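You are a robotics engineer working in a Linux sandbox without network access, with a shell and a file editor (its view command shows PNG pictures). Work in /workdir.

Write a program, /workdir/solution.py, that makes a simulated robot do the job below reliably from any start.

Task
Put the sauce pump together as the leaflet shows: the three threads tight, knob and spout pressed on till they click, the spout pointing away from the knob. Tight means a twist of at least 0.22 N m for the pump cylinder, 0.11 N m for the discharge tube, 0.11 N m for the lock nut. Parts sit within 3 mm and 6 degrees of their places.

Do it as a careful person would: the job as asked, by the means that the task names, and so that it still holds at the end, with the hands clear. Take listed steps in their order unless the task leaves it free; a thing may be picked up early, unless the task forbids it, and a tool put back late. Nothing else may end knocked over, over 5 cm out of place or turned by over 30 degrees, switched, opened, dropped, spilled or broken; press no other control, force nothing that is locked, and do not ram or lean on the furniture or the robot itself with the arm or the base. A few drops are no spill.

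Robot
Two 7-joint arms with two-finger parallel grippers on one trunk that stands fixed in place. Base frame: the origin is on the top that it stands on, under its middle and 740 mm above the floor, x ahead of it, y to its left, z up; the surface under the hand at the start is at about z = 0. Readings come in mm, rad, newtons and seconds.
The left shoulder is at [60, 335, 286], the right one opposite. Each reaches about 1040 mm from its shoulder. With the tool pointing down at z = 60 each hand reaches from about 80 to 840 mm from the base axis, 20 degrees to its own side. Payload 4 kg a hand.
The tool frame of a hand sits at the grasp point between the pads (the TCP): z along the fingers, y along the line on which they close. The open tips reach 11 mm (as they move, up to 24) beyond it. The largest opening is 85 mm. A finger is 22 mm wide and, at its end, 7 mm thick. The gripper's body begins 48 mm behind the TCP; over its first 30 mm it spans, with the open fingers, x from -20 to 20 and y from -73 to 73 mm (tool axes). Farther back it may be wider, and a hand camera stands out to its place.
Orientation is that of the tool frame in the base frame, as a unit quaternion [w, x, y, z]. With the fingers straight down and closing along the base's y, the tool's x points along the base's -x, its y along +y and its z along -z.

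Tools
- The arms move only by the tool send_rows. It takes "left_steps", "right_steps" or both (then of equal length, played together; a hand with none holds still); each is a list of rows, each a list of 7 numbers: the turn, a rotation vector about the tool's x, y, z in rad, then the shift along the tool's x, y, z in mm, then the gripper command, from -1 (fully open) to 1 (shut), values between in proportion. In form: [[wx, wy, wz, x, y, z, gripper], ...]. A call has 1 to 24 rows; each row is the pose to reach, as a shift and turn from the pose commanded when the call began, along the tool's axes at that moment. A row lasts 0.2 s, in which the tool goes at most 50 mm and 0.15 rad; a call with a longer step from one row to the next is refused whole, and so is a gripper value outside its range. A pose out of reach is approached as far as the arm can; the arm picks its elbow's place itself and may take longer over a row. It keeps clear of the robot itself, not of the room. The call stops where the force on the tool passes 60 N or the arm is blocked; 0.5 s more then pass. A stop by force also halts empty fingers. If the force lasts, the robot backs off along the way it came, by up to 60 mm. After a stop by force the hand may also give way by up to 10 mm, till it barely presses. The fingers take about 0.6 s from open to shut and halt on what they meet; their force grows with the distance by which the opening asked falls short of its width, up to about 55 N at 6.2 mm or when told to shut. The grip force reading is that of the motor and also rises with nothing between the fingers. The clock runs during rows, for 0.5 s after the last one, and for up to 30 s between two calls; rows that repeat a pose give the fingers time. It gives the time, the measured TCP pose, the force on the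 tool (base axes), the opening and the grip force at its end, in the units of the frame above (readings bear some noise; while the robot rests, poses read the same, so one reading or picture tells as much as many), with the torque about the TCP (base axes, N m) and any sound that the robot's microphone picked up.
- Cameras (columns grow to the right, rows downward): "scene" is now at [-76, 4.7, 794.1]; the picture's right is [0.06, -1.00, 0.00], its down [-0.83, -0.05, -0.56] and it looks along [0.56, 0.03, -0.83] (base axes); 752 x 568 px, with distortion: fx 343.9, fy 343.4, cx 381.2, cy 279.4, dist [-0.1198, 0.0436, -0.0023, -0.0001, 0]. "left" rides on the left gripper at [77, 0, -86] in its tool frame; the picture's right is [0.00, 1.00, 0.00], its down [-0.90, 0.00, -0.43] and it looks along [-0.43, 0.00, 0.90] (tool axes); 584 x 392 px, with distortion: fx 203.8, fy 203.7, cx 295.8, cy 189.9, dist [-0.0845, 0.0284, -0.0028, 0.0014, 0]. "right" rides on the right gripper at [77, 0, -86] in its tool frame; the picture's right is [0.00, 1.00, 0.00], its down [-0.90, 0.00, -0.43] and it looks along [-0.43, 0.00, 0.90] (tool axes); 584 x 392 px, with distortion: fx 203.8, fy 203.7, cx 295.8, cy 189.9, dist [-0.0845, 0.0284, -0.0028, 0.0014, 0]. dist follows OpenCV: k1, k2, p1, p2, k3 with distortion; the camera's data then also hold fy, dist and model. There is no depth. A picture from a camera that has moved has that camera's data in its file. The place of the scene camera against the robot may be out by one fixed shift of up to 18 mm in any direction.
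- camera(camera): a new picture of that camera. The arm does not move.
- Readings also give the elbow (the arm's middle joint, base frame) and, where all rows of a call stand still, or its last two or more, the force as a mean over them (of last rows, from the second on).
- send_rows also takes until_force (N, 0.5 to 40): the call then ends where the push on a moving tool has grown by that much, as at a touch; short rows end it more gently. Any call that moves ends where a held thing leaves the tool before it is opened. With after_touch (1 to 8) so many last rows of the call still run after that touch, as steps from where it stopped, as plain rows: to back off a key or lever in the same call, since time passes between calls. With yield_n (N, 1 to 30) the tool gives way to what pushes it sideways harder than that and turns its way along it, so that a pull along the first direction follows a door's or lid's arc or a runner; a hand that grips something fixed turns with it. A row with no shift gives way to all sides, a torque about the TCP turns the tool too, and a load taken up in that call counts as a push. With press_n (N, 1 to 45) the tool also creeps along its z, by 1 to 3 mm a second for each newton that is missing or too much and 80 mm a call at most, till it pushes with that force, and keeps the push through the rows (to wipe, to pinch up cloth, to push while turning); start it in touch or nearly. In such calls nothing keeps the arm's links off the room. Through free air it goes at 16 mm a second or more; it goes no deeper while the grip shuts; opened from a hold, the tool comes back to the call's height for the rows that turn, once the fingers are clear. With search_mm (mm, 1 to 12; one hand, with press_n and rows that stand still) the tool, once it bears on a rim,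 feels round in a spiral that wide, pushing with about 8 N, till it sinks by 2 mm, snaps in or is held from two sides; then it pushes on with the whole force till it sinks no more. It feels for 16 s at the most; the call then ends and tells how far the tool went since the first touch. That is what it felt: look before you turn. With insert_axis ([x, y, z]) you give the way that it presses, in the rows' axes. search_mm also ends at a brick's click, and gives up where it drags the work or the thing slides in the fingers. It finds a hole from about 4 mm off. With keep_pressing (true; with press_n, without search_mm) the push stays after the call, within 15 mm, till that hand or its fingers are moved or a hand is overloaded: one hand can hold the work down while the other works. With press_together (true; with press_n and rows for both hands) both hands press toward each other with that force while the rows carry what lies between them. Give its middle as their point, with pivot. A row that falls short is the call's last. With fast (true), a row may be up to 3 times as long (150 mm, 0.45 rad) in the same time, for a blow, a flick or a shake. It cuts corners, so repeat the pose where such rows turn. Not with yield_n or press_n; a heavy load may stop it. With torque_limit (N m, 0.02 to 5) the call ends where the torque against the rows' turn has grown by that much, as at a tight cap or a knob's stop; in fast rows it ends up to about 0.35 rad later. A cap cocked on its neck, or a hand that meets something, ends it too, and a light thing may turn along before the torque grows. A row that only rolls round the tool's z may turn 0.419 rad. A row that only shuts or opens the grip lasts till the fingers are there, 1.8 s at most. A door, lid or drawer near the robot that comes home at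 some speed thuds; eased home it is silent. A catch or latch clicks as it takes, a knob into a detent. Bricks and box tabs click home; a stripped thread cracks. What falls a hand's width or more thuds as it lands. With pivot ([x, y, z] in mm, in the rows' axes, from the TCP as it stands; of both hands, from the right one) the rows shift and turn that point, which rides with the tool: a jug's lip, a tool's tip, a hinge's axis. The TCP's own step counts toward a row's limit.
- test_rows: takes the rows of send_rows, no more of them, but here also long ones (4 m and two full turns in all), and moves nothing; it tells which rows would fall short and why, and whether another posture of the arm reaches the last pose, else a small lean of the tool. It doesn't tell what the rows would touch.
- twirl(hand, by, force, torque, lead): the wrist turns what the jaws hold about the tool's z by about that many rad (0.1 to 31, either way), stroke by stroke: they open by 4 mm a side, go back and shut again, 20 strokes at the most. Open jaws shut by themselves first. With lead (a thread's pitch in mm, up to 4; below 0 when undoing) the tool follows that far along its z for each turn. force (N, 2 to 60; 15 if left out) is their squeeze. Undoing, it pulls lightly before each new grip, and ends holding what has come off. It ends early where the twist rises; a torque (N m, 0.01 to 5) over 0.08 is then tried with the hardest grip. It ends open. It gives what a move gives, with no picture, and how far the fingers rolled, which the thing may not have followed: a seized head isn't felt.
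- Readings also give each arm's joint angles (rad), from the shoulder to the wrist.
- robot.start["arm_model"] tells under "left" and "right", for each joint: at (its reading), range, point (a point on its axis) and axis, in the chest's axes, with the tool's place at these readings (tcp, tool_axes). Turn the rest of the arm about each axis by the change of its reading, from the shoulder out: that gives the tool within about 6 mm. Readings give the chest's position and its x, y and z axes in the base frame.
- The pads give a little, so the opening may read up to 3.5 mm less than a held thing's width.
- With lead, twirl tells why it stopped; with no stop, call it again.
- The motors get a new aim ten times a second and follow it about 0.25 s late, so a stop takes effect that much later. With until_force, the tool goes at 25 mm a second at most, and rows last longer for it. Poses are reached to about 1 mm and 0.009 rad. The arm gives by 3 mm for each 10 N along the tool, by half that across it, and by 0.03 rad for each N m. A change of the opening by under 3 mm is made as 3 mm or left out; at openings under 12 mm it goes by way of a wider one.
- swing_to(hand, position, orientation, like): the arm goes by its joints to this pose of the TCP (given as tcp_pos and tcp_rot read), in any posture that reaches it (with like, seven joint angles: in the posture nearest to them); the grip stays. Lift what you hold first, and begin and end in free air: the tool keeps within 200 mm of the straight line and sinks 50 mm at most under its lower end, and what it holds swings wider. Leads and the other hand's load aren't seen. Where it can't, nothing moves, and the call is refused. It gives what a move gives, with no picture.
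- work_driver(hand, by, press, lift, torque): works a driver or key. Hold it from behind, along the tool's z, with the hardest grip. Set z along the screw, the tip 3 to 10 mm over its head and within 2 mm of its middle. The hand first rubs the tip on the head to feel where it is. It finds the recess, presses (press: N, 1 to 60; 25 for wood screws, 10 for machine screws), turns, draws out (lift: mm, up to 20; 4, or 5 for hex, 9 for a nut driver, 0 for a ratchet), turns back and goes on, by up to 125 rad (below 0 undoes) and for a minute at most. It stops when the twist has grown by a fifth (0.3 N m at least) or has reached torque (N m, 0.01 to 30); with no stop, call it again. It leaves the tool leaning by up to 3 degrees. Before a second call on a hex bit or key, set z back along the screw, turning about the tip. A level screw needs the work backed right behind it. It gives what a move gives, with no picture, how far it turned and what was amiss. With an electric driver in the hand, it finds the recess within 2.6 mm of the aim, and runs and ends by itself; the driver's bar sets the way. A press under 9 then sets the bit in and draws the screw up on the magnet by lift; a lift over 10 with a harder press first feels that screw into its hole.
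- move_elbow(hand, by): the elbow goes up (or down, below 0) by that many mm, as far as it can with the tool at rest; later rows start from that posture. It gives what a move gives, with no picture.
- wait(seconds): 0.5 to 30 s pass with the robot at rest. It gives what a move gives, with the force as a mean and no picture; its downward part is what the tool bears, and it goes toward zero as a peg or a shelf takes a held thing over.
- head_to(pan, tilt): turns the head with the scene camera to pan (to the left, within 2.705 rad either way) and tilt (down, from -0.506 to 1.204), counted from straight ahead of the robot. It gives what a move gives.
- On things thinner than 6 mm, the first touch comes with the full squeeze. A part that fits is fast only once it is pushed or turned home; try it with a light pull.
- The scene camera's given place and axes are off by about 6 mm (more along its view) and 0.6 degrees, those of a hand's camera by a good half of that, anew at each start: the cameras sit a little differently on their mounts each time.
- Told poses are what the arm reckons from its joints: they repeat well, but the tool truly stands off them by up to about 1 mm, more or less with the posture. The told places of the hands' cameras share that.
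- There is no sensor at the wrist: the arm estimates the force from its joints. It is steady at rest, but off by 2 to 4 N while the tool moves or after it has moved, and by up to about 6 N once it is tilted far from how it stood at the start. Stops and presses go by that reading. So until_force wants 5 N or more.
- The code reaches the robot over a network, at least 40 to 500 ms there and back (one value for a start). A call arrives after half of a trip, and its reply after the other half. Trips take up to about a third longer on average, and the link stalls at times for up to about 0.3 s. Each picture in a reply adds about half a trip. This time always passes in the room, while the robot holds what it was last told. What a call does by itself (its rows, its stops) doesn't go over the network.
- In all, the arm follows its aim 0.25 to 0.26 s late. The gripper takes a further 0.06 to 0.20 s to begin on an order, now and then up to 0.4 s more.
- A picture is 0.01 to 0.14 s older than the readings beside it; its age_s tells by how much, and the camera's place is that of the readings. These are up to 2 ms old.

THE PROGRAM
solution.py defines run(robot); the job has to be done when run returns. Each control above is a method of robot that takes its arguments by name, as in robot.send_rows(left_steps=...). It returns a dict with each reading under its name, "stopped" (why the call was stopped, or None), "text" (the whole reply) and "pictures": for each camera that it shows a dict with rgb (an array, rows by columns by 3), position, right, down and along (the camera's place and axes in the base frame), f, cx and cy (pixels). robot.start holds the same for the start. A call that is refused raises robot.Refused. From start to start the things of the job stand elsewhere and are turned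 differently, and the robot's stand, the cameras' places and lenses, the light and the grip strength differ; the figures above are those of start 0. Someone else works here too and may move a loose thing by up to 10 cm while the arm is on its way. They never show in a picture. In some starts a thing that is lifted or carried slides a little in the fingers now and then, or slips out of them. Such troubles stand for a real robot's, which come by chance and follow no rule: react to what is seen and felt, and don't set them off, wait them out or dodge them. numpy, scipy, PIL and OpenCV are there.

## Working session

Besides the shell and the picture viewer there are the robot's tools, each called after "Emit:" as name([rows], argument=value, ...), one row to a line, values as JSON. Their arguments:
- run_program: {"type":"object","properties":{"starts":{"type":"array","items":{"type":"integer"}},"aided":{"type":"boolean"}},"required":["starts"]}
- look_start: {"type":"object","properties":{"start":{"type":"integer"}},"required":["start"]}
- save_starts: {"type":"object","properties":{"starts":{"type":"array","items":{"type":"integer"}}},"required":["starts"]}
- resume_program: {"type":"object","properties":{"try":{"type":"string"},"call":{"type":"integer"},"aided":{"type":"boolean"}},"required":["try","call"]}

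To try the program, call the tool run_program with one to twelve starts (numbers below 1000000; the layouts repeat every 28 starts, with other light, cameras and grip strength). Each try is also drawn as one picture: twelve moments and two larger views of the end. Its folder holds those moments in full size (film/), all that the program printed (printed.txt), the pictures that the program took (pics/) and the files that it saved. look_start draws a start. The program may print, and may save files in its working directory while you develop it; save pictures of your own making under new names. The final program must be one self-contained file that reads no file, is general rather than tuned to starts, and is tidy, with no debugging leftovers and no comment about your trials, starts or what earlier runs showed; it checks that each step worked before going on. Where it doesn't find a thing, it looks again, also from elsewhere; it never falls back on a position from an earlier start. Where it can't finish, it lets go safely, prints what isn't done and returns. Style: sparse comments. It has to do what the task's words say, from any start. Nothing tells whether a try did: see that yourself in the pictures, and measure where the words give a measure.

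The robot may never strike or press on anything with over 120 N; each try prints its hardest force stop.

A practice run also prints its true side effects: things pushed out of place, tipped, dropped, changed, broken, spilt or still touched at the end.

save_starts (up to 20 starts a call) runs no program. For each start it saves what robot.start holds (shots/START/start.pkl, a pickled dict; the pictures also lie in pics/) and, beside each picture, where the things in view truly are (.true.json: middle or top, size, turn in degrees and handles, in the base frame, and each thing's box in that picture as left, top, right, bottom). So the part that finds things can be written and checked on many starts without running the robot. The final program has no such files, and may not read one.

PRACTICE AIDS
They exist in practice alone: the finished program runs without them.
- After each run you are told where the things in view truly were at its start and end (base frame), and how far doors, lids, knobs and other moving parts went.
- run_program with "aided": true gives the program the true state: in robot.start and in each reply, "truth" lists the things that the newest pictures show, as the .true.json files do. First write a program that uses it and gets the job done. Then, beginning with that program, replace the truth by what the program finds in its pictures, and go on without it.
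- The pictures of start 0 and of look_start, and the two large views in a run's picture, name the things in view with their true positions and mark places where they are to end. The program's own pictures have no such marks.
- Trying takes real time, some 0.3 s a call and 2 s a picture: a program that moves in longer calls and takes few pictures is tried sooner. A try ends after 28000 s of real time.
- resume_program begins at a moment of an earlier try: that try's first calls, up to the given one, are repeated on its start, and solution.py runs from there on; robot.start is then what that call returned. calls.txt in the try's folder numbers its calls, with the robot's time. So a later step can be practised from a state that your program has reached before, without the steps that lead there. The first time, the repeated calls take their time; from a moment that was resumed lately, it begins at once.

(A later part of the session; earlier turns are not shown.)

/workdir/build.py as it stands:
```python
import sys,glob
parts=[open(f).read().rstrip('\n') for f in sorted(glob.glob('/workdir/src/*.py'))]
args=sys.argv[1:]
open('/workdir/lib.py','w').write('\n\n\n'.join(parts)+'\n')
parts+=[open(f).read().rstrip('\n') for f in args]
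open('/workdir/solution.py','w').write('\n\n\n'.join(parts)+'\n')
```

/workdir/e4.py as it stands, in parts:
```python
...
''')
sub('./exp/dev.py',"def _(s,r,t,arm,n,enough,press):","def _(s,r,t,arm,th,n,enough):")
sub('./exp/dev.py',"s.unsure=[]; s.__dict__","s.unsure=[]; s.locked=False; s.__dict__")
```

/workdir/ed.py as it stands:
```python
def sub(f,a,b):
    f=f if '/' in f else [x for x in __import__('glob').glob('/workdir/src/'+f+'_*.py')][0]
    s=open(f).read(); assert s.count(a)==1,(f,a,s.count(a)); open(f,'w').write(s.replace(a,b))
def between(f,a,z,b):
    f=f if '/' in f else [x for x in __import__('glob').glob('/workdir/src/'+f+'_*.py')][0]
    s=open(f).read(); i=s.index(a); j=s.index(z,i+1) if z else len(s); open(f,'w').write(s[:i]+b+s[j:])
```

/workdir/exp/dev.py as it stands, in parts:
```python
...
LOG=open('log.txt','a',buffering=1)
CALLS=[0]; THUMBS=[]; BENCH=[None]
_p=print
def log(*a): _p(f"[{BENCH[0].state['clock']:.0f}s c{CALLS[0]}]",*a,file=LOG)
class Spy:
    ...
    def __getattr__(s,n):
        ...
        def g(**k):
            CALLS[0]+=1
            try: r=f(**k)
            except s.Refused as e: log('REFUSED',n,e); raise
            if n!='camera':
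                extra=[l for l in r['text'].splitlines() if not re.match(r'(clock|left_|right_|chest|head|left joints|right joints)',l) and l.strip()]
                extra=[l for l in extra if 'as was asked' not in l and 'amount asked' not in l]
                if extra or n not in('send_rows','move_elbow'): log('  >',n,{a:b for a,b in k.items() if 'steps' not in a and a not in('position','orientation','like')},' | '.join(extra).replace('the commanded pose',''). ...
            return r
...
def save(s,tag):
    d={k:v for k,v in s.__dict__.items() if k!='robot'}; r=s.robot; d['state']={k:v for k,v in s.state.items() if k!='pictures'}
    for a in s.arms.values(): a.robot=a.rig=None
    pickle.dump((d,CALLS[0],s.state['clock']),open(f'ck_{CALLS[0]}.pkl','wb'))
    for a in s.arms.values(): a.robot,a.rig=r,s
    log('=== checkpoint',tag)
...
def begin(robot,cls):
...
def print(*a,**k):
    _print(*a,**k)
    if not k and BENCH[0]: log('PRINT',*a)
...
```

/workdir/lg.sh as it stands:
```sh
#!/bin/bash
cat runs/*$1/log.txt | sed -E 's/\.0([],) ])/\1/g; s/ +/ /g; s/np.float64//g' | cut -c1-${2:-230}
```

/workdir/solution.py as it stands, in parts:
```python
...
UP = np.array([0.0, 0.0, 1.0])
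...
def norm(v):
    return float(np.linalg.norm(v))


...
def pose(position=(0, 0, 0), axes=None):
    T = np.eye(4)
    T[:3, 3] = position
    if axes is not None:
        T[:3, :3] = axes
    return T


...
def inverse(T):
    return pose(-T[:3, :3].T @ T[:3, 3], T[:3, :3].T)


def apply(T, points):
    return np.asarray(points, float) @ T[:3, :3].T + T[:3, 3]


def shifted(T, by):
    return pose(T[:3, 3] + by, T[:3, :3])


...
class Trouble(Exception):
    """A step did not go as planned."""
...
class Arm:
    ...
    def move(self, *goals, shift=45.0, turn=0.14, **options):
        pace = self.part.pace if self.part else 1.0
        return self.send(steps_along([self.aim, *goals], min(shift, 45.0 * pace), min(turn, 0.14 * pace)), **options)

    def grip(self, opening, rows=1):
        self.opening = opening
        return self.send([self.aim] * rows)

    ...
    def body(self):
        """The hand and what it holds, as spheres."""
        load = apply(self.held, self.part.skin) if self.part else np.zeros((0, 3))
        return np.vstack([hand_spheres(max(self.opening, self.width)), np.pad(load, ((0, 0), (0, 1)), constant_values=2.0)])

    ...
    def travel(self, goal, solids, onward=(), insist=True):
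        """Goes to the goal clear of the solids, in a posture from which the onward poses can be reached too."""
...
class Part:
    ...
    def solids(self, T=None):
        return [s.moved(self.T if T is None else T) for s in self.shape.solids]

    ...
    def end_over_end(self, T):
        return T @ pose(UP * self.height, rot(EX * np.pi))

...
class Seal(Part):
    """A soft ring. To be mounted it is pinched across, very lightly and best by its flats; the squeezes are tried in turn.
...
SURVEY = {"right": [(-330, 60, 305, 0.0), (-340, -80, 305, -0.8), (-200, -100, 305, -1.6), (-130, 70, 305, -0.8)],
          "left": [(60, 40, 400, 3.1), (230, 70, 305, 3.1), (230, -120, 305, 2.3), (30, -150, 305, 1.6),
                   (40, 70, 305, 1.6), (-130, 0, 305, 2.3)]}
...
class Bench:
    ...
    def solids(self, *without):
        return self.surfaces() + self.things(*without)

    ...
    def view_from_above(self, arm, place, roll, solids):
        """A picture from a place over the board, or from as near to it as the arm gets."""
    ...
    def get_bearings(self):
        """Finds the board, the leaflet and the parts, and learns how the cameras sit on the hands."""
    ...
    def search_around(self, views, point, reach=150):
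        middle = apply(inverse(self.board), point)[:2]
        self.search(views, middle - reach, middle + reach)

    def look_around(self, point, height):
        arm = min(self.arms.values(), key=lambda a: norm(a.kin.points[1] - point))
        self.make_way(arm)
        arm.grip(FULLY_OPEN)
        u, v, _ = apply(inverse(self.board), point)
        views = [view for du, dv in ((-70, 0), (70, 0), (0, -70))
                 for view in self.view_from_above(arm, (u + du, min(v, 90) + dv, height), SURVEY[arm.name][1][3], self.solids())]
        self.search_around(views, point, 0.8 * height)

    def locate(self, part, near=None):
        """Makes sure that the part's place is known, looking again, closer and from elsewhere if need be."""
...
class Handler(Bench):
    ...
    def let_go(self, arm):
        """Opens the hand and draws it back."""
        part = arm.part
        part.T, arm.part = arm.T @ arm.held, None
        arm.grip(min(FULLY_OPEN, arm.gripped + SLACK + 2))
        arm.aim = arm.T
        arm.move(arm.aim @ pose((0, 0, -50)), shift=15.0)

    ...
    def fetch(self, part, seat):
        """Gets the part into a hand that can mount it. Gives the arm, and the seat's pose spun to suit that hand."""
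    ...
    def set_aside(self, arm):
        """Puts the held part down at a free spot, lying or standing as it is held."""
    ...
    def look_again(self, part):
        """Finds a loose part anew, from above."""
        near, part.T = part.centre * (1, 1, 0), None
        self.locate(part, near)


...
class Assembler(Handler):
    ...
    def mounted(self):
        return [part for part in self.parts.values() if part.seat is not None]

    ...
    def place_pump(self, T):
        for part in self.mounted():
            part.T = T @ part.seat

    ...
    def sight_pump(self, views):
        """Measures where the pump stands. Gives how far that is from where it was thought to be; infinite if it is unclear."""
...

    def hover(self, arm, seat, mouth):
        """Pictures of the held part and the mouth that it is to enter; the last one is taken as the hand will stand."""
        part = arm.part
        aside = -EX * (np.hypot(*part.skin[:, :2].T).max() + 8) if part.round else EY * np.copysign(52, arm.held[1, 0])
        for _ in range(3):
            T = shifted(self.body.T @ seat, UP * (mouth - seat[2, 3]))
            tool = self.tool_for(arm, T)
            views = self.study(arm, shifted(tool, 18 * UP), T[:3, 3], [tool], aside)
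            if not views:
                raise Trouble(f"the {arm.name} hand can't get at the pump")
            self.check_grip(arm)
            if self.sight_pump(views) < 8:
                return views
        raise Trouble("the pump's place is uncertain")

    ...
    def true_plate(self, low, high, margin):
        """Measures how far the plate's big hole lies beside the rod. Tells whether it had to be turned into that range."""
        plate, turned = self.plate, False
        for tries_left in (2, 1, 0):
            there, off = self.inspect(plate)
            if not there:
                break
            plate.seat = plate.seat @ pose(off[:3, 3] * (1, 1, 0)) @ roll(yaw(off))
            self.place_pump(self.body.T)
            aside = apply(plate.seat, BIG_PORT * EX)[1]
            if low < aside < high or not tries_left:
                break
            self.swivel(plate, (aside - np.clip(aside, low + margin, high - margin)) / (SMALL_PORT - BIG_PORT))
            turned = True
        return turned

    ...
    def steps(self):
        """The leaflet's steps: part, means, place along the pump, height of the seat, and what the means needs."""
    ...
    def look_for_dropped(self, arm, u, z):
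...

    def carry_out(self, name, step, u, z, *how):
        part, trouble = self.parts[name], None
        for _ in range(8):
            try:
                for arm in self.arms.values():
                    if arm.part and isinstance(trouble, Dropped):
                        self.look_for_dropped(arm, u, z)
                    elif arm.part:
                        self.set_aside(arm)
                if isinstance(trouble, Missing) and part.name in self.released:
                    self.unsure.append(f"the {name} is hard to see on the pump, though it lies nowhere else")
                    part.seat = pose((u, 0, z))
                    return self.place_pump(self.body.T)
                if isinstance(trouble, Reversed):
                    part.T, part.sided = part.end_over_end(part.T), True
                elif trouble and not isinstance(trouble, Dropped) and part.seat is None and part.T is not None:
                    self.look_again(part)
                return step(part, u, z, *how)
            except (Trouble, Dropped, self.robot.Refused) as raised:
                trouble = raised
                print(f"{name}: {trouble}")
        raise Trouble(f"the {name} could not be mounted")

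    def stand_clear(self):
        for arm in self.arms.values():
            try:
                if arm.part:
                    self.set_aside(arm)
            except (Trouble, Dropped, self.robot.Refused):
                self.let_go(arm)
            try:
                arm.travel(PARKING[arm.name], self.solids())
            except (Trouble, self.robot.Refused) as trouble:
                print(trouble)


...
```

View /workdir/v/a.png

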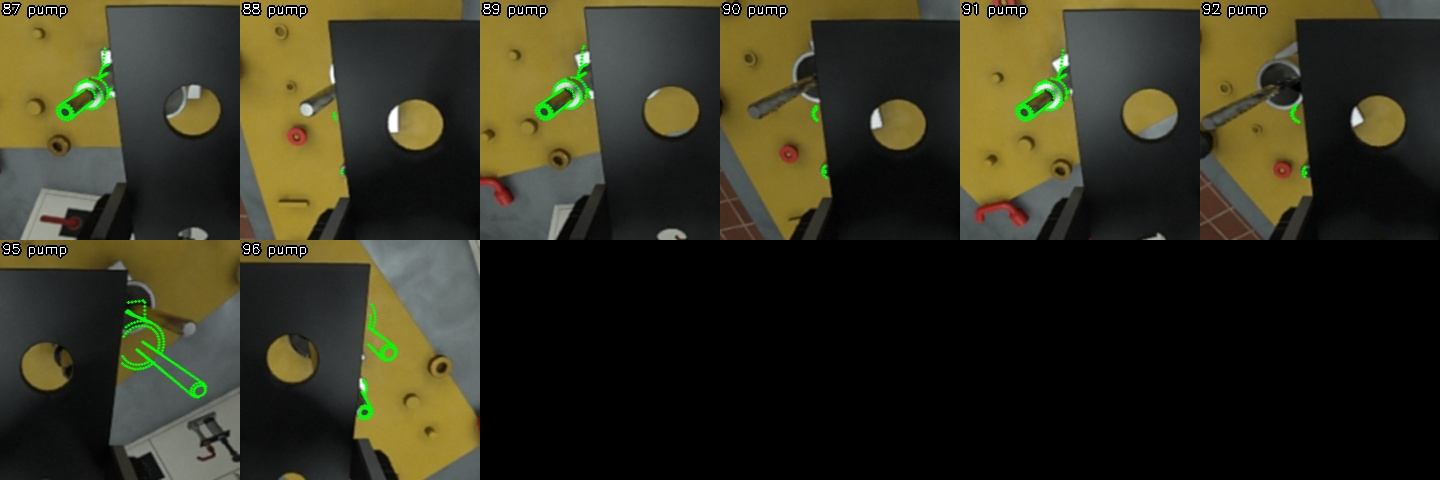

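```bash
cd /workdir && export OMP_NUM_THREADS=1 OPENBLAS_NUM_THREADS=1 && cat > /tmp/e5.py <<'EOF'
from ed import *
sub('k','np.copysign(52, arm.held[1, 0])','np.copysign(68, arm.held[1, 0])')
sub('i','''    def look_around(self, point, height):
        arm =''','''    def views_around(self, point, height):
        arm =''')
sub('i','''        views = [view for du, dv in ((-70, 0), (70, 0), (0, -70))
                 for view in self.view_from_above(arm, (u + du, min(v, 90) + dv, height), SURVEY[arm.name][1][3], self.solids())]
        self.search_around(views, point, 0.8 * height)
''','''        return [view for du, dv in ((-70, 0), (70, 0), (0, -70))
                for view in self.view_from_above(arm, (u + du, min(v, 90) + dv, height), SURVEY[arm.name][1][3], self.solids())]

    def look_around(self, point, height):
        self.search_around(self.views_around(point, height), point, 0.8 * height)
''')
sub('k','''    def hover(self, arm, seat, mouth):''','''    def find_pump(self):
        """Looks at the pump from above, with empty hands."""
        top = max(part.seat[2, 3] + part.height for part in self.mounted())
        for height in (190, 250):
            views = self.views_around(self.body.T[:3, 3], top + height)
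            if views and self.sight_pump(views) < 8:
                return

    def hover(self, arm, seat, mouth):''')
sub('k','''            if not there:
                break
            plate.seat =''','''            if not there:
                self.unsure.append("the plate is hard to make out on the pump")
                break
            plate.seat =''')
between('k','    def carry_out(self','    def stand_clear','''    def recover(self, part, u, z, trouble):
        """Empties the hands and looks again at what the trouble may have changed."""
        for arm in self.arms.values():
            if arm.part and isinstance(trouble, Dropped):
                self.look_for_dropped(arm, u, z)
            elif arm.part:
                self.set_aside(arm)
        if isinstance(trouble, Reversed):
            part.T, part.sided = part.end_over_end(part.T), True
        elif not isinstance(trouble, (Dropped, Missing)):
            self.find_pump()
            if part.seat is None and part.T is not None:
                self.look_again(part)

    def carry_out(self, name, step, u, z, *how):
        part, troubles = self.parts[name], []
        while len(troubles) < 8 and sum(isinstance(trouble, Missing) for trouble in troubles) < 3:
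            try:
                if troubles:
                    self.recover(part, u, z, troubles[-1])
                if troubles and isinstance(troubles[-1], Missing) and name in self.released:
                    self.unsure.append(f"the {name} is hard to see on the pump, though it lies nowhere else")
                    part.seat = pose((u, 0, z))
                    return self.place_pump(self.body.T)
                return step(part, u, z, *how)
            except (Trouble, Dropped, self.robot.Refused) as trouble:
                troubles.append(trouble)
                print(f"{name}: {trouble}")
        raise Trouble(f"the {name} could not be mounted")

''')
sub('./exp/dev.py','''            CALLS[0]+=1
''','''            CALLS[0]+=1
            if CALLS[0]==CAP[0]: raise RuntimeError('dev cap')
''')
sub('./exp/dev.py','CALLS=[0];','CALLS=[0]; CAP=[2000];')
EOF
python3 /tmp/e5.py; cat > exp/x6.py <<'EOF'
def run(robot):
    s,fresh=begin(robot,Assembler); CAP[0]=620; st=int(os.getcwd().split('start')[-1]); R=[]
    try:
        s.get_bearings(); save(s,'bearings')
        p=s.parts['seal']; seat=s.body.T@pose((-24,0,33.5)); home=p.T.copy()
        def seal(arm):
            T=[t for t in s.robot.camera(camera=arm.name)['truth'] if t['name']=='cylinder seal']
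            if not T: T=[t for t in s.robot.camera(camera='scene')['truth'] if t['name']=='cylinder seal']
            return T[0] if T else {'centre':[0,0,0],'tilt':-1}
        def rel(arm):
            t=seal(arm); e=apply(inverse(arm.T),t['centre']); return norm(e)<30,f" | {e.round(1)} t{t['tilt']} w{arm.width} f{arm.squeeze}",t
        lost=False
        for k in range(4):
            v='ab'[(k+st)%2]; p.on_peg=deque((1.6,1.9,1.3,2.2,1.0)); p.T=home.copy(); Seal.pace=.25
            arm,end=s.fetch(p,seat); c0=None; up=arm.aim.copy(); light=arm.opening; ok,x,t0=rel(arm); x=f'ask {light:.1f}'+x
            if v=='b': Seal.pace=1.; arm.grip(light-3.2); x+=rel(arm)[1]
            s.hover(arm,pose((-24,0,33.5),s.body.T[:3,:3].T@end[:3,:3]),38.); ok,y,t=rel(arm); x+=y
            if ok:
                if k<3: arm.travel(up,s.solids()); ok,y,t=rel(arm); x+=y
            if ok and v=='b': arm.grip(light); ok,y,t=rel(arm); x+=' reopened'+y
            log('T',v,'OK  ' if ok else 'LOST',x); R.append(v+'+-'[not ok]); Seal.pace=.25
            if not ok: lost=True; break
            if k<3:
                d=(home[:3,3]-np.array(t['centre']))*(1,1,0); arm.move(shifted(arm.aim,d*(norm(d)>1.2)))
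                arm.move(shifted(arm.aim,UP*(23.3-t['centre'][2])),shift=5); s.let_go(arm); t=seal(arm)
                if abs(t['centre'][2]-22.5)>1.5 or t['tilt']>3: log('not home',t['centre'],t['tilt']); R.append('nothome'); break
        if arm.part and not lost:
            spot=apply(s.body.T,((-20,36,42),(10,-36,42),(-70,0,42),(-60,-50,40),(-36,8,47),(20,30,42))[st//2%6])
            arm.travel(shifted(arm.T,spot-apply(arm.T@arm.held,p.middle)),s.solids()); s.let_go(arm)
        elif arm.part: s.let_go(arm)
        t=seal(arm); log('DROPPED at',apply(inverse(s.board),t['centre']).round(1),t['tilt']); c=CALLS[0]
        near,p.T=apply(s.body.T,(-24,0,0)),None; s.locate(p,near)
        s.carry_out('seal',*s.steps()[2][1:]); print(R,'recovered in',CALLS[0]-c)
    except Exception: log(traceback.format_exc()); print(R,traceback.format_exc()[-100:])
EOF
python3 build.py exp/dev.py exp/x6.py && python3 -c "import ast;ast.parse(open('solution.py').read())"
```

```text
(no output)
```

Emit:
run_program(starts=[123,124,125,126,127,128,129,130,131,132,133,134], aided=true)

```text
start 123: the program ran to its end; ended at 210 s after 73 calls; force stops 0; side effects: none; picture: runs/060_start123/film.png
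truly, at the start (base frame, mm): large valve ball middle [810.0, -97.0, 20.0], turned 72.0 degrees; small valve ball middle [460.0, -89.0, 19.0], turned 151.0 degrees; cylinder seal middle [671.0, -28.0, 23.0], turned 135.0 degrees; plunger middle [707.0, -200.0, 96.0], turned -23.0 degrees; bridge plate middle [455.0, 230.0, 24.0], turned 135.0 degrees; guide bush middle [562.0, -182.0, 20.0], turned 95.0 degrees; gauging collar middle [772.0, -108.0, 22.0], turned 135.0 degrees; gauging collar middle [726.0, -154.0, 22.0], turned 135.0 degrees; return spring middle [603.0, -131.0, 37.0], turned -29.0 degrees; spring washer middle [536.0, 106.0, 24.0], turned 135.0 degrees; pump cylinder middle [505.0, -118.0, 32.0], turned 112.0 degrees; discharge tube middle [414.0, 49.0, 25.0], turned -14.0 degrees; lock nut middle [350.0, 20.0, 18.0], turned -80.0 degrees; pump knob middle [645.0, 96.0, 28.0], turned 64.0 degrees; pump spout middle [238.0, 106.0, 15.0], turned 123.0 degrees; pump body middle [504.0, -10.0, 25.0], turned 135.0 degrees
truly, at the end (base frame, mm): large valve ball middle [810.0, -97.0, 20.0], turned 72.0 degrees; small valve ball middle [460.0, -89.0, 19.0], turned 151.0 degrees; cylinder seal middle [671.0, -28.0, 23.0], turned 135.0 degrees; plunger middle [707.0, -200.0, 96.0], turned -23.0 degrees; bridge plate middle [455.0, 230.0, 24.0], turned 135.0 degrees; guide bush middle [562.0, -182.0, 20.0], turned 95.0 degrees; gauging collar middle [772.0, -108.0, 22.0], turned 135.0 degrees; gauging collar middle [726.0, -154.0, 22.0], turned 135.0 degrees; return spring middle [603.0, -131.0, 37.0], turned -29.0 degrees; spring washer middle [536.0, 106.0, 24.0], turned 135.0 degrees; pump cylinder middle [505.0, -118.0, 32.0], turned 112.0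 degrees; discharge tube middle [414.0, 49.0, 25.0], turned -14.0 degrees; lock nut middle [350.0, 20.0, 18.0], turned -80.0 degrees; pump knob middle [645.0, 96.0, 28.0], turned 64.0 degrees; pump spout middle [238.0, 106.0, 15.0], turned 123.0 degrees; pump body middle [504.0, -10.0, 25.0], turned 135.0 degrees
[] he {arm.part.name} slipped from the fingers")
<run_path>.Dropped: the seal slipped from the fingers

start 124: the program ran to its end; ended at 263 s after 99 calls; force stops 0; side effects: none; picture: runs/060_start124/film.png
truly, at the start (base frame, mm): large valve ball middle [484.0, -5.0, 20.0], turned -151.0 degrees; small valve ball middle [530.0, -49.0, 19.0], turned -97.0 degrees; cylinder seal middle [651.0, -99.0, 23.0], turned 135.0 degrees; plunger middle [738.0, -118.0, 96.0], turned 171.0 degrees; bridge plate middle [435.0, 159.0, 24.0], turned 135.0 degrees; guide bush middle [559.0, -244.0, 20.0], turned -34.0 degrees; gauging collar middle [752.0, -179.0, 22.0], turned 135.0 degrees; gauging collar middle [706.0, -225.0, 22.0], turned 135.0 degrees; return spring middle [581.0, 49.0, 37.0], turned -128.0 degrees; spring washer middle [516.0, 36.0, 24.0], turned 135.0 degrees; pump cylinder middle [536.0, -177.0, 33.0], turned -149.0 degrees; discharge tube middle [234.0, 41.0, 23.0], turned -177.0 degrees; lock nut middle [547.0, 87.0, 18.0], turned -74.0 degrees; pump knob middle [330.0, -54.0, 28.0], turned 177.0 degrees; pump spout middle [441.0, -152.0, 21.0], turned 9.0 degrees; sauce pump leaflet middle [244.0, -205.0, 133.0], turned 135.0 degrees
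truly, at the end (base frame, mm): large valve ball middle [484.0, -5.0, 20.0], turned -151.0 degrees; small valve ball middle [530.0, -49.0, 19.0], turned -97.0 degrees; cylinder seal middle [651.0, -99.0, 23.0], turned 136.0 degrees; plunger middle [738.0, -119.0, 96.0], turned 171.0 degrees; bridge plate middle [435.0, 159.0, 24.0], turned 135.0 degrees; guide bush middle [559.0, -244.0, 20.0], turned -34.0 degrees; gauging collar middle [706.0, -225.0, 22.0], turned 135.0 degrees; return spring middle [581.0, 49.0, 37.0], turned -128.0 degrees; spring washer middle [516.0, 36.0, 24.0], turned 135.0 degrees; pump cylinder middle [533.0, -178.0, 33.0], turned -149.0 degrees; discharge tube middle [233.0, 41.0, 23.0], turned -180.0 degrees; lock nut middle [547.0, 87.0, 18.0], turned -74.0 degrees; pump knob middle [330.0, -54.0, 28.0], turned 177.0 degrees; pump spout middle [441.0, -152.0, 21.0], turned 9.0 degrees; pump body middle [484.0, -81.0, 25.0], turned 135.0 degrees; pump drying board middle [516.0, -49.0, 13.0], turned 135.0 degrees
['a+'] he {arm.part.name} slipped from the fingers")
<run_path>.Dropped: the seal slipped from the fingers

start 125: the program ran to its end; ended at 183 s after 71 calls; force stops 0; side effects: none; picture: runs/060_start125/film.png
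truly, at the start (base frame, mm): large valve ball middle [612.0, 122.0, 20.0], turned -28.0 degrees; small valve ball middle [527.0, 164.0, 19.0], turned 15.0 degrees; cylinder seal middle [651.0, -28.0, 23.0], turned 135.0 degrees; plunger middle [548.0, -354.0, 11.0], turned -48.0 degrees; bridge plate middle [435.0, 230.0, 24.0], turned 135.0 degrees; guide bush middle [494.0, -147.0, 20.0], turned 92.0 degrees; gauging collar middle [752.0, -108.0, 22.0], turned 135.0 degrees; gauging collar middle [706.0, -154.0, 22.0], turned 135.0 degrees; return spring middle [515.0, 46.0, 37.0], turned 45.0 degrees; spring washer middle [516.0, 106.0, 24.0], turned 135.0 degrees; pump cylinder middle [442.0, -71.0, 32.0], turned 144.0 degrees; discharge tube middle [236.0, 125.0, 23.0], turned -177.0 degrees; lock nut middle [383.0, -40.0, 18.0], turned -21.0 degrees; pump knob middle [382.0, 89.0, 28.0], turned 88.0 degrees; pump spout middle [346.0, 23.0, 19.0], turned 50.0 degrees; sauce pump leaflet middle [258.0, -163.0, 133.0], turned 139.0 degrees
truly, at the end (base frame, mm): large valve ball middle [612.0, 122.0, 20.0], turned -28.0 degrees; small valve ball middle [527.0, 164.0, 19.0], turned 15.0 degrees; cylinder seal middle [651.0, -27.0, 23.0], turned 135.0 degrees; plunger middle [548.0, -354.0, 11.0], turned -48.0 degrees; bridge plate middle [435.0, 230.0, 24.0], turned 135.0 degrees; guide bush middle [494.0, -147.0, 20.0], turned 92.0 degrees; gauging collar middle [752.0, -108.0, 22.0], turned 135.0 degrees; gauging collar middle [706.0, -154.0, 22.0], turned 135.0 degrees; return spring middle [515.0, 46.0, 37.0], turned 45.0 degrees; spring washer middle [516.0, 106.0, 24.0], turned 135.0 degrees; pump cylinder middle [442.0, -71.0, 32.0], turned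 144.0 degrees; discharge tube middle [236.0, 125.0, 23.0], turned -178.0 degrees; lock nut middle [383.0, -40.0, 18.0], turned -21.0 degrees; pump knob middle [382.0, 89.0, 28.0], turned 88.0 degrees; pump spout middle [346.0, 23.0, 19.0], turned 50.0 degrees; pump body middle [484.0, -10.0, 25.0], turned 135.0 degrees
[] he {arm.part.name} slipped from the fingers")
<run_path>.Dropped: the seal slipped from the fingers

start 126: the program ran to its end; ended at 306 s after 106 calls; force stops 0; side effects: none; picture: runs/060_start126/film.png
truly, at the start (base frame, mm): large valve ball middle [658.0, 30.0, 20.0], turned 15.0 degrees; small valve ball middle [648.0, -88.0, 19.0], turned -36.0 degrees; cylinder seal middle [686.0, -63.0, 23.0], turned 135.0 degrees; plunger middle [599.0, -34.0, 96.0], turned -137.0 degrees; bridge plate middle [470.0, 195.0, 24.0], turned 135.0 degrees; guide bush middle [794.0, -88.0, 20.0], turned -81.0 degrees; gauging collar middle [787.0, -143.0, 22.0], turned 135.0 degrees; gauging collar middle [741.0, -189.0, 22.0], turned 135.0 degrees; return spring middle [855.0, -76.0, 8.0], turned 139.0 degrees; spring washer middle [552.0, 71.0, 24.0], turned 135.0 degrees; pump cylinder middle [612.0, 101.0, 32.0], turned -101.0 degrees; discharge tube middle [311.0, 131.0, 25.0], turned 132.0 degrees; lock nut middle [539.0, -209.0, 14.0], turned -32.0 degrees; pump knob middle [392.0, 127.0, 28.0], turned -130.0 degrees; pump spout middle [458.0, -102.0, 20.0], turned 19.0 degrees; sauce pump leaflet middle [295.0, -194.0, 133.0], turned 132.0 degrees
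truly, at the end (base frame, mm): large valve ball middle [658.0, 30.0, 20.0], turned 15.0 degrees; small valve ball middle [648.0, -88.0, 19.0], turned -36.0 degrees; cylinder seal middle [686.0, -64.0, 23.0], turned 132.0 degrees; plunger middle [599.0, -34.0, 96.0], turned -137.0 degrees; bridge plate middle [470.0, 195.0, 24.0], turned 135.0 degrees; guide bush middle [794.0, -88.0, 20.0], turned -81.0 degrees; gauging collar middle [741.0, -189.0, 22.0], turned 135.0 degrees; return spring middle [855.0, -76.0, 8.0], turned 139.0 degrees; spring washer middle [552.0, 71.0, 24.0], turned 135.0 degrees; pump cylinder middle [612.0, 103.0, 32.0], turned -98.0 degrees; discharge tube middle [311.0, 131.0, 25.0], turned 132.0 degrees; lock nut middle [539.0, -209.0, 14.0], turned -32.0 degrees; pump knob middle [392.0, 127.0, 28.0], turned -130.0 degrees; pump spout middle [452.0, -105.0, 22.0], turned 20.0 degrees; pump body middle [520.0, -46.0, 25.0], turned 135.0 degrees; pump drying board middle [552.0, -14.0, 13.0], turned 135.0 degrees
['a+'] he {arm.part.name} slipped from the fingers")
<run_path>.Dropped: the seal slipped from the fingers

start 127: the program ran to its end; ended at 212 s after 71 calls; force stops 0; side effects: none; picture: runs/060_start127/film.png
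truly, at the start (base frame, mm): large valve ball middle [605.0, -152.0, 20.0], turned -60.0 degrees; small valve ball middle [644.0, -241.0, 19.0], turned -175.0 degrees; cylinder seal middle [651.0, -28.0, 23.0], turned 135.0 degrees; plunger middle [578.0, -224.0, 96.0], turned 58.0 degrees; bridge plate middle [435.0, 230.0, 24.0], turned 135.0 degrees; guide bush middle [578.0, 4.0, 20.0], turned 112.0 degrees; gauging collar middle [752.0, -108.0, 22.0], turned 135.0 degrees; gauging collar middle [706.0, -154.0, 22.0], turned 135.0 degrees; return spring middle [649.0, -148.0, 37.0], turned 23.0 degrees; spring washer middle [516.0, 106.0, 24.0], turned 135.0 degrees; pump cylinder middle [520.0, -175.0, 32.0], turned 136.0 degrees; discharge tube middle [526.0, 56.0, 25.0], turned 56.0 degrees; lock nut middle [571.0, -99.0, 18.0], turned -169.0 degrees; pump knob middle [568.0, 147.0, 28.0], turned 157.0 degrees; pump spout middle [288.0, 78.0, 18.0], turned 73.0 degrees; sauce pump leaflet middle [282.0, -175.0, 133.0], turned 130.0 degrees
truly, at the end (base frame, mm): large valve ball middle [605.0, -152.0, 20.0], turned -60.0 degrees; small valve ball middle [644.0, -241.0, 19.0], turned -175.0 degrees; cylinder seal middle [651.0, -28.0, 23.0], turned 135.0 degrees; plunger middle [578.0, -224.0, 96.0], turned 58.0 degrees; bridge plate middle [435.0, 230.0, 24.0], turned 135.0 degrees; guide bush middle [578.0, 4.0, 20.0], turned 112.0 degrees; gauging collar middle [752.0, -108.0, 22.0], turned 135.0 degrees; gauging collar middle [706.0, -154.0, 22.0], turned 135.0 degrees; return spring middle [649.0, -148.0, 37.0], turned 23.0 degrees; spring washer middle [516.0, 106.0, 24.0], turned 135.0 degrees; pump cylinder middle [520.0, -175.0, 32.0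], turned 136.0 degrees; discharge tube middle [526.0, 56.0, 25.0], turned 56.0 degrees; lock nut middle [571.0, -99.0, 18.0], turned -169.0 degrees; pump knob middle [568.0, 147.0, 28.0], turned 157.0 degrees; pump spout middle [288.0, 78.0, 18.0], turned 73.0 degrees; pump body middle [484.0, -10.0, 25.0], turned 135.0 degrees
[] he {arm.part.name} slipped from the fingers")
<run_path>.Dropped: the seal slipped from the fingers

start 128: the program ran to its end; ended at 284 s after 109 calls; force stops 0; side effects: none; picture: runs/060_start128/film.png
truly, at the start (base frame, mm): large valve ball middle [560.0, -169.0, 20.0], turned -177.0 degrees; cylinder seal middle [686.0, -63.0, 23.0], turned 135.0 degrees; plunger middle [646.0, 43.0, 96.0], turned 11.0 degrees; bridge plate middle [470.0, 195.0, 24.0], turned 135.0 degrees; guide bush middle [802.0, -207.0, 13.0], turned -138.0 degrees; gauging collar middle [787.0, -143.0, 22.0], turned 135.0 degrees; gauging collar middle [741.0, -189.0, 22.0], turned 135.0 degrees; return spring middle [414.0, -66.0, 37.0], turned 48.0 degrees; spring washer middle [552.0, 71.0, 24.0], turned 135.0 degrees; pump cylinder middle [506.0, -134.0, 33.0], turned 45.0 degrees; discharge tube middle [386.0, 112.0, 25.0], turned 71.0 degrees; lock nut middle [318.0, 1.0, 13.0], turned 128.0 degrees; pump knob middle [317.0, 155.0, 28.0], turned 111.0 degrees; pump spout middle [531.0, 108.0, 21.0], turned 62.0 degrees; sauce pump leaflet middle [361.0, -244.0, 133.0], turned 138.0 degrees; pump body middle [520.0, -46.0, 25.0], turned 135.0 degrees
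truly, at the end (base frame, mm): large valve ball middle [560.0, -169.0, 20.0], turned -177.0 degrees; small valve ball middle [745.0, -33.0, 19.0], turned 23.0 degrees; cylinder seal middle [685.0, -64.0, 23.0], turned 136.0 degrees; plunger middle [646.0, 43.0, 96.0], turned 11.0 degrees; bridge plate middle [470.0, 195.0, 24.0], turned 135.0 degrees; guide bush middle [802.0, -207.0, 13.0], turned -138.0 degrees; gauging collar middle [787.0, -143.0, 22.0], turned 135.0 degrees; gauging collar middle [741.0, -189.0, 22.0], turned 135.0 degrees; return spring middle [414.0, -66.0, 37.0], turned 48.0 degrees; spring washer middle [552.0, 71.0, 24.0], turned 135.0 degrees; pump cylinder middle [503.0, -130.0, 32.0], turned 135.0 degrees; discharge tube middle [384.0, 113.0, 25.0], turned 143.0 degrees; lock nut middle [318.0, 1.0, 13.0], turned 128.0 degrees; pump knob middle [317.0, 155.0, 28.0], turned 111.0 degrees; pump spout middle [531.0, 108.0, 21.0], turned 62.0 degrees; pump body middle [520.0, -46.0, 25.0], turned 135.0 degrees
['a+'] he {arm.part.name} slipped from the fingers")
<run_path>.Dropped: the seal slipped from the fingers

start 129: the program ran to its end; ended at 208 s after 70 calls; force stops 0; side effects: none; picture: runs/060_start129/film.png
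truly, at the start (base frame, mm): large valve ball middle [429.0, 159.0, 20.0], turned -129.0 degrees; small valve ball middle [680.0, -154.0, 19.0], turned -179.0 degrees; cylinder seal middle [671.0, -28.0, 23.0], turned 135.0 degrees; plunger middle [606.0, 0.0, 96.0], turned -83.0 degrees; bridge plate middle [455.0, 230.0, 24.0], turned 135.0 degrees; guide bush middle [574.0, -72.0, 20.0], turned 58.0 degrees; gauging collar middle [772.0, -108.0, 22.0], turned 135.0 degrees; gauging collar middle [726.0, -154.0, 22.0], turned 135.0 degrees; return spring middle [562.0, -121.0, 37.0], turned 108.0 degrees; spring washer middle [536.0, 106.0, 24.0], turned 135.0 degrees; pump cylinder middle [600.0, -161.0, 33.0], turned 148.0 degrees; discharge tube middle [505.0, -147.0, 23.0], turned -115.0 degrees; lock nut middle [501.0, 129.0, 18.0], turned -153.0 degrees; pump knob middle [424.0, 50.0, 28.0], turned 51.0 degrees; pump spout middle [276.0, 73.0, 16.0], turned -4.0 degrees; sauce pump leaflet middle [367.0, -253.0, 133.0], turned 134.0 degrees
truly, at the end (base frame, mm): large valve ball middle [429.0, 159.0, 20.0], turned -129.0 degrees; small valve ball middle [680.0, -154.0, 19.0], turned -179.0 degrees; cylinder seal middle [671.0, -28.0, 23.0], turned 136.0 degrees; plunger middle [606.0, 0.0, 96.0], turned -83.0 degrees; bridge plate middle [455.0, 230.0, 24.0], turned 135.0 degrees; guide bush middle [574.0, -72.0, 20.0], turned 58.0 degrees; gauging collar middle [772.0, -108.0, 22.0], turned 135.0 degrees; gauging collar middle [726.0, -154.0, 22.0], turned 135.0 degrees; return spring middle [562.0, -121.0, 37.0], turned 108.0 degrees; spring washer middle [536.0, 106.0, 24.0], turned 135.0 degrees; pump cylinder middle [600.0, -161.0, 33.0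], turned 148.0 degrees; discharge tube middle [505.0, -147.0, 23.0], turned -115.0 degrees; lock nut middle [501.0, 129.0, 18.0], turned -153.0 degrees; pump knob middle [424.0, 50.0, 28.0], turned 51.0 degrees; pump spout middle [276.0, 73.0, 16.0], turned -4.0 degrees; pump body middle [504.0, -10.0, 25.0], turned 135.0 degrees
[] he {arm.part.name} slipped from the fingers")
<run_path>.Dropped: the seal slipped from the fingers

start 130: the program ran to its end; ended at 242 s after 97 calls; force stops 0; side effects: none; picture: runs/060_start130/film.png
truly, at the start (base frame, mm): large valve ball middle [629.0, 87.0, 20.0], turned 116.0 degrees; small valve ball middle [523.0, -152.0, 19.0], turned -36.0 degrees; cylinder seal middle [580.0, 43.0, 23.0], turned 135.0 degrees; plunger middle [485.0, -123.0, 96.0], turned -106.0 degrees; bridge plate middle [364.0, 301.0, 24.0], turned 135.0 degrees; guide bush middle [556.0, -218.0, 13.0], turned 44.0 degrees; gauging collar middle [681.0, -37.0, 22.0], turned 135.0 degrees; gauging collar middle [635.0, -83.0, 22.0], turned 135.0 degrees; return spring middle [508.0, 213.0, 37.0], turned -109.0 degrees; spring washer middle [445.0, 177.0, 24.0], turned 135.0 degrees; pump cylinder middle [699.0, 22.0, 32.0], turned 123.0 degrees; discharge tube middle [500.0, -29.0, 25.0], turned 80.0 degrees; lock nut middle [358.0, 137.0, 18.0], turned 93.0 degrees; pump knob middle [372.0, -22.0, 28.0], turned 83.0 degrees; pump spout middle [272.0, 237.0, 21.0], turned -18.0 degrees; pump drying board middle [445.0, 92.0, 13.0], turned 135.0 degrees
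truly, at the end (base frame, mm): large valve ball middle [629.0, 87.0, 20.0], turned 116.0 degrees; small valve ball middle [523.0, -152.0, 19.0], turned -36.0 degrees; cylinder seal middle [580.0, 43.0, 23.0], turned 135.0 degrees; plunger middle [485.0, -123.0, 96.0], turned -106.0 degrees; bridge plate middle [364.0, 301.0, 24.0], turned 135.0 degrees; guide bush middle [556.0, -218.0, 13.0], turned 44.0 degrees; gauging collar middle [681.0, -37.0, 22.0], turned 135.0 degrees; gauging collar middle [635.0, -83.0, 22.0], turned 135.0 degrees; return spring middle [508.0, 213.0, 37.0], turned -109.0 degrees; spring washer middle [445.0, 177.0, 24.0], turned 135.0 degrees; pump cylinder middle [699.0, 22.0, 32.0], turned 123.0 degrees; discharge tube middle [500.0, -29.0, 25.0], turned 80.0 degrees; lock nut middle [358.0, 137.0, 18.0], turned 93.0 degrees; pump knob middle [372.0, -22.0, 28.0], turned 83.0 degrees; pump spout middle [272.0, 237.0, 21.0], turned -18.0 degrees; pump body middle [414.0, 60.0, 25.0], turned 135.0 degrees
['a+'] he {arm.part.name} slipped from the fingers")
<run_path>.Dropped: the seal slipped from the fingers

start 131: the program ran to its end; ended at 192 s after 72 calls; force stops 0; side effects: none; picture: runs/060_start131/film.png
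truly, at the start (base frame, mm): large valve ball middle [507.0, -101.0, 20.0], turned -151.0 degrees; small valve ball middle [378.0, 42.0, 19.0], turned -21.0 degrees; cylinder seal middle [651.0, -28.0, 23.0], turned 135.0 degrees; plunger middle [709.0, 17.0, 96.0], turned -70.0 degrees; bridge plate middle [435.0, 230.0, 24.0], turned 135.0 degrees; guide bush middle [673.0, -253.0, 13.0], turned 63.0 degrees; gauging collar middle [752.0, -108.0, 22.0], turned 135.0 degrees; gauging collar middle [706.0, -154.0, 22.0], turned 135.0 degrees; return spring middle [676.0, -198.0, 37.0], turned -8.0 degrees; spring washer middle [516.0, 106.0, 24.0], turned 135.0 degrees; pump cylinder middle [598.0, -102.0, 33.0], turned 104.0 degrees; discharge tube middle [639.0, 101.0, 23.0], turned 112.0 degrees; lock nut middle [399.0, 81.0, 18.0], turned -5.0 degrees; pump knob middle [368.0, 182.0, 28.0], turned 144.0 degrees; pump spout middle [308.0, 61.0, 20.0], turned 40.0 degrees; sauce pump leaflet middle [270.0, -194.0, 133.0], turned 128.0 degrees
truly, at the end (base frame, mm): large valve ball middle [507.0, -101.0, 20.0], turned -151.0 degrees; small valve ball middle [378.0, 42.0, 19.0], turned -21.0 degrees; cylinder seal middle [650.0, -28.0, 23.0], turned 135.0 degrees; plunger middle [709.0, 17.0, 96.0], turned -70.0 degrees; bridge plate middle [435.0, 230.0, 24.0], turned 135.0 degrees; guide bush middle [673.0, -253.0, 13.0], turned 63.0 degrees; gauging collar middle [752.0, -108.0, 22.0], turned 135.0 degrees; gauging collar middle [706.0, -154.0, 22.0], turned 135.0 degrees; return spring middle [676.0, -198.0, 37.0], turned -8.0 degrees; spring washer middle [516.0, 106.0, 24.0], turned 135.0 degrees; pump cylinder middle [598.0, -102.0, 33.0], turned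 104.0 degrees; discharge tube middle [639.0, 101.0, 23.0], turned 112.0 degrees; lock nut middle [399.0, 81.0, 18.0], turned -5.0 degrees; pump knob middle [368.0, 182.0, 28.0], turned 144.0 degrees; pump spout middle [307.0, 61.0, 20.0], turned 40.0 degrees; pump body middle [484.0, -10.0, 25.0], turned 135.0 degrees
[] he {arm.part.name} slipped from the fingers")
<run_path>.Dropped: the seal slipped from the fingers

start 132: the program ran to its end; ended at 293 s after 113 calls; force stops 0; side effects: none; picture: runs/060_start132/film.png
truly, at the start (base frame, mm): large valve ball middle [626.0, 54.0, 20.0], turned -12.0 degrees; small valve ball middle [431.0, -49.0, 19.0], turned -132.0 degrees; cylinder seal middle [651.0, -28.0, 23.0], turned 135.0 degrees; plunger middle [609.0, -71.0, 96.0], turned -154.0 degrees; bridge plate middle [435.0, 230.0, 24.0], turned 135.0 degrees; guide bush middle [529.0, -202.0, 13.0], turned 62.0 degrees; gauging collar middle [752.0, -108.0, 22.0], turned 135.0 degrees; gauging collar middle [706.0, -154.0, 22.0], turned 135.0 degrees; return spring middle [351.0, 4.0, 37.0], turned 16.0 degrees; spring washer middle [516.0, 106.0, 24.0], turned 135.0 degrees; pump cylinder middle [773.0, -52.0, 33.0], turned -104.0 degrees; discharge tube middle [268.0, 90.0, 23.0], turned -104.0 degrees; lock nut middle [297.0, 22.0, 13.0], turned -42.0 degrees; pump knob middle [329.0, 237.0, 28.0], turned -159.0 degrees; pump spout middle [371.0, 131.0, 21.0], turned 135.0 degrees; sauce pump leaflet middle [361.0, -254.0, 133.0], turned 129.0 degrees
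truly, at the end (base frame, mm): large valve ball middle [626.0, 54.0, 20.0], turned -12.0 degrees; small valve ball middle [431.0, -49.0, 19.0], turned -132.0 degrees; cylinder seal middle [650.0, -28.0, 23.0], turned 136.0 degrees; plunger middle [609.0, -71.0, 96.0], turned -154.0 degrees; bridge plate middle [435.0, 230.0, 24.0], turned 135.0 degrees; guide bush middle [529.0, -202.0, 13.0], turned 62.0 degrees; gauging collar middle [752.0, -108.0, 22.0], turned 135.0 degrees; gauging collar middle [706.0, -154.0, 22.0], turned 135.0 degrees; return spring middle [351.0, 4.0, 37.0], turned 16.0 degrees; spring washer middle [516.0, 106.0, 24.0], turned 135.0 degrees; pump cylinder middle [772.0, -58.0, 32.0], turned -98.0 degrees; discharge tube middle [268.0, 92.0, 23.0], turned -106.0 degrees; lock nut middle [297.0, 22.0, 13.0], turned -42.0 degrees; pump knob middle [329.0, 237.0, 28.0], turned -159.0 degrees; pump spout middle [371.0, 131.0, 21.0], turned 135.0 degrees; pump body middle [484.0, -11.0, 25.0], turned 135.0 degrees
['a+'] he {arm.part.name} slipped from the fingers")
<run_path>.Dropped: the seal slipped from the fingers

start 133: the program ran to its end; ended at 219 s after 97 calls; force stops 0; side effects: none; picture: runs/060_start133/film.png
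truly, at the start (base frame, mm): large valve ball middle [583.0, -248.0, 20.0], turned -168.0 degrees; small valve ball middle [620.0, -190.0, 19.0], turned 58.0 degrees; cylinder seal middle [580.0, -28.0, 23.0], turned 135.0 degrees; plunger middle [471.0, -188.0, 96.0], turned 61.0 degrees; bridge plate middle [364.0, 230.0, 24.0], turned 135.0 degrees; guide bush middle [730.0, -80.0, 20.0], turned -168.0 degrees; gauging collar middle [681.0, -108.0, 22.0], turned 135.0 degrees; gauging collar middle [635.0, -154.0, 22.0], turned 135.0 degrees; return spring middle [422.0, 168.0, 37.0], turned 18.0 degrees; spring washer middle [445.0, 106.0, 24.0], turned 135.0 degrees; pump cylinder middle [309.0, -16.0, 33.0], turned 17.0 degrees; discharge tube middle [476.0, 182.0, 23.0], turned 75.0 degrees; lock nut middle [184.0, 96.0, 18.0], turned -40.0 degrees; pump knob middle [233.0, 203.0, 28.0], turned 89.0 degrees; pump spout middle [537.0, 118.0, 18.0], turned -60.0 degrees; sauce pump leaflet middle [261.0, -221.0, 133.0], turned 135.0 degrees
truly, at the end (base frame, mm): large valve ball middle [583.0, -248.0, 20.0], turned -168.0 degrees; small valve ball middle [620.0, -190.0, 19.0], turned 58.0 degrees; cylinder seal middle [580.0, -28.0, 23.0], turned 131.0 degrees; plunger middle [471.0, -188.0, 96.0], turned 61.0 degrees; bridge plate middle [364.0, 230.0, 24.0], turned 135.0 degrees; guide bush middle [730.0, -80.0, 20.0], turned -168.0 degrees; gauging collar middle [681.0, -108.0, 22.0], turned 135.0 degrees; gauging collar middle [635.0, -154.0, 22.0], turned 135.0 degrees; return spring middle [422.0, 168.0, 37.0], turned 18.0 degrees; spring washer middle [445.0, 106.0, 24.0], turned 135.0 degrees; pump cylinder middle [311.0, -21.0, 32.0],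 turned -73.0 degrees; discharge tube middle [479.0, 182.0, 23.0], turned 20.0 degrees; lock nut middle [184.0, 96.0, 18.0], turned -40.0 degrees; pump knob middle [233.0, 203.0, 28.0], turned 89.0 degrees; pump spout middle [537.0, 118.0, 18.0], turned -60.0 degrees; pump body middle [414.0, -10.0, 25.0], turned 135.0 degrees
[] he {arm.part.name} slipped from the fingers")
<run_path>.Dropped: the seal slipped from the fingers

start 134: the program ran to its end; ended at 289 s after 121 calls; force stops 0; side effects: none; picture: runs/060_start134/film.png
truly, at the start (base frame, mm): large valve ball middle [540.0, 40.0, 20.0], turned 113.0 degrees; small valve ball middle [498.0, 118.0, 19.0], turned -158.0 degrees; cylinder seal middle [615.0, -63.0, 23.0], turned 135.0 degrees; plunger middle [488.0, -213.0, 96.0], turned 98.0 degrees; bridge plate middle [399.0, 195.0, 24.0], turned 135.0 degrees; guide bush middle [566.0, -107.0, 20.0], turned -134.0 degrees; gauging collar middle [716.0, -143.0, 22.0], turned 135.0 degrees; gauging collar middle [670.0, -189.0, 22.0], turned 135.0 degrees; return spring middle [796.0, -121.0, 25.0], turned 63.0 degrees; spring washer middle [481.0, 71.0, 24.0], turned 135.0 degrees; pump cylinder middle [622.0, -276.0, 32.0], turned 81.0 degrees; discharge tube middle [331.0, -16.0, 23.0], turned 144.0 degrees; lock nut middle [453.0, -153.0, 18.0], turned 24.0 degrees; pump knob middle [287.0, 33.0, 28.0], turned -23.0 degrees; pump spout middle [178.0, 95.0, 13.0], turned -55.0 degrees; sauce pump leaflet middle [239.0, -226.0, 133.0], turned 128.0 degrees
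truly, at the end (base frame, mm): large valve ball middle [540.0, 40.0, 20.0], turned 113.0 degrees; cylinder seal middle [614.0, -62.0, 23.0], turned 134.0 degrees; plunger middle [488.0, -213.0, 96.0], turned 98.0 degrees; bridge plate middle [399.0, 195.0, 24.0], turned 135.0 degrees; guide bush middle [566.0, -107.0, 20.0], turned -134.0 degrees; gauging collar middle [716.0, -143.0, 22.0], turned 135.0 degrees; gauging collar middle [670.0, -189.0, 22.0], turned 135.0 degrees; return spring middle [796.0, -121.0, 25.0], turned 63.0 degrees; spring washer middle [481.0, 71.0, 24.0], turned 135.0 degrees; pump cylinder middle [622.0, -276.0, 32.0], turned 85.0 degrees; discharge tube middle [331.0, -16.0, 23.0], turned 144.0 degrees; lock nut middle [453.0, -153.0, 18.0], turned 24.0 degrees; pump knob middle [287.0, 33.0, 28.0], turned -23.0 degrees; pump spout middle [178.0, 95.0, 13.0], turned -55.0 degrees; pump body middle [449.0, -46.0, 25.0], turned 135.0 degrees; pump drying board middle [481.0, -14.0, 13.0], turned 135.0 degrees
['a+'] he {arm.part.name} slipped from the fingers")
<run_path>.Dropped: the seal slipped from the fingers
```

```bash
cd /workdir; for r in 123 124 125 133; do echo == $r; ./lg.sh 060_start$r 220 | awk '/checkpoint bearings/{f=1} f' | grep -vE "^ |^$|examine|plan|pump " | head -14; done; grep -h "\] T " runs/060*/log.txt | cut -c1-220
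```

```text
== 123
[169s c52] === checkpoint bearings
[200s c66] held seal 0.52 d [0.01 0.04 0.03] [0. 0.3 0. ] end [ 0.4 0.05 14.72] th 2
[200s c66] taken seal width 43.2/45 now 43.2 grip 0.3
[210s c73] Traceback (most recent call last):
<run_path>.Dropped: the seal slipped from the fingers
[210s c73] PRINT [] he {arm.part.name} slipped from the fingers")
<run_path>.Dropped: the seal slipped from the fingers
== 124
[166s c52] === checkpoint bearings
[194s c65] held seal 0.53 d [-0.28 -0.06 0.01] [-0. 0.5 0. ] end [ 0.2 -0.05 15.73] th 2
[194s c65] taken seal width 43.2/45 now 43.2 grip 0.8
[222s c75] T a OK ask 43.4 | [-0.9 1.2 13.8] t0 w43.2 f0.8 | [-0.5 -0.2 13.8] t0 w43.2 f0.2 | [-0.7 0.8 13.4] t0 w43.2 f0.4
[250s c92] held seal 0.53 d [-0.26 -0.09 0.02] [ 0. 1.1 -0. ] end [ 0.06 -0.09 14.94] th 7
[250s c92] taken seal width 43.2/45 now 43.2 grip 0.0
[262s c99] Traceback (most recent call last):
<run_path>.Dropped: the seal slipped from the fingers
[262s c99] PRINT ['a+'] he {arm.part.name} slipped from the fingers")
<run_path>.Dropped: the seal slipped from the fingers
== 125
[159s c53] === checkpoint bearings
[174s c64] held seal 0.54 d [-0.05 0.18 1.8 ] [-0.3 -0.6 -0. ] end [-0.3 0.2 17.51] th 2
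[174s c64] taken seal width 43.2/45 now 43.2 grip 0.1
[183s c71] Traceback (most recent call last):
<run_path>.Dropped: the seal slipped from the fingers
[183s c71] PRINT [] he {arm.part.name} slipped from the fingers")
<run_path>.Dropped: the seal slipped from the fingers
== 133
[152s c52] === checkpoint bearings
[178s c72] held seal 0.11 d [0.05 0.44 0. ] [-0. -0.6 0. ] end [ 0.2 0.44 16.02] th 2
[197s c88] held seal 0.54 d [-0.81 0.16 -0.03] [-0. 0.3 0. ] end [-0.34 0.16 15.39] th 5
[197s c88] taken seal width 44.0/45 now 44 grip 0.6
[219s c97] Traceback (most recent call last):
<run_path>.Dropped: the seal slipped from the fingers
[219s c97] PRINT [] he {arm.part.name} slipped from the fingers")
<run_path>.Dropped: the seal slipped from the fingers
[222s c75] T a OK   ask 43.4 | [-0.9  1.2 13.8] t0 w43.2 f0.8 | [-0.5 -0.2 13.8] t0 w43.2 f0.2 | [-0.7  0.8 13.4] t0 w43.2 f0.4
[268s c83] T a OK   ask 43.4 | [-0.9  1.4 13.4] t1 w43.2 f0.1 | [-2.  -0.2 13.4] t0 w43.2 f0.1 | [-1.2  1.  12.9] t1 w43.2 f0.4
[252s c86] T a OK   ask 43.4 | [-0.8 -0.5 12.6] t0 w43.2 f0.6 | [-0.3  0.2 12.2] t1 w43.2 f0.4 | [-0.8  0.  12.6] t0 w43.2 f0.8
[210s c73] T a OK   ask 43.4 | [-0.3 -0.4 16.9] t3 w43.5 f1.0 | [ 0.5 -0.6 16.8] t3 w43.5 f1.2 | [-0.3  0.2 16.5] t3 w43.5 f0.7
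[243s c83] T a OK   ask 43.4 | [ 1.1 -0.1 14.5] t0 w43.1 f0.0 | [ 1.4 -0.2 13.9] t3 w43.1 f0.1 | [ 0.6 -0.5 14.3] t0 w43.1 f0.0
[219s c74] T a OK   ask 43.4 | [ 1.2 -0.3 17.1] t0 w43.2 f0.0 | [ 1.  -0.4 16.8] t1 w43.2 f0.6 | [ 0.6 -0.8 17.6] t0 w43.2 f0.3
```

```bash
cd /workdir && sed -i "s/v='ab'\[(k+st)%2\]/v='a'/; s/for k in range(4):/for k in range(3):/; s/if k<3/if k<2/g; s/\[st\/\/2%6\]/[st%6]/" exp/x6.py && python3 build.py exp/dev.py exp/x6.py
```

```text
(no output)
```

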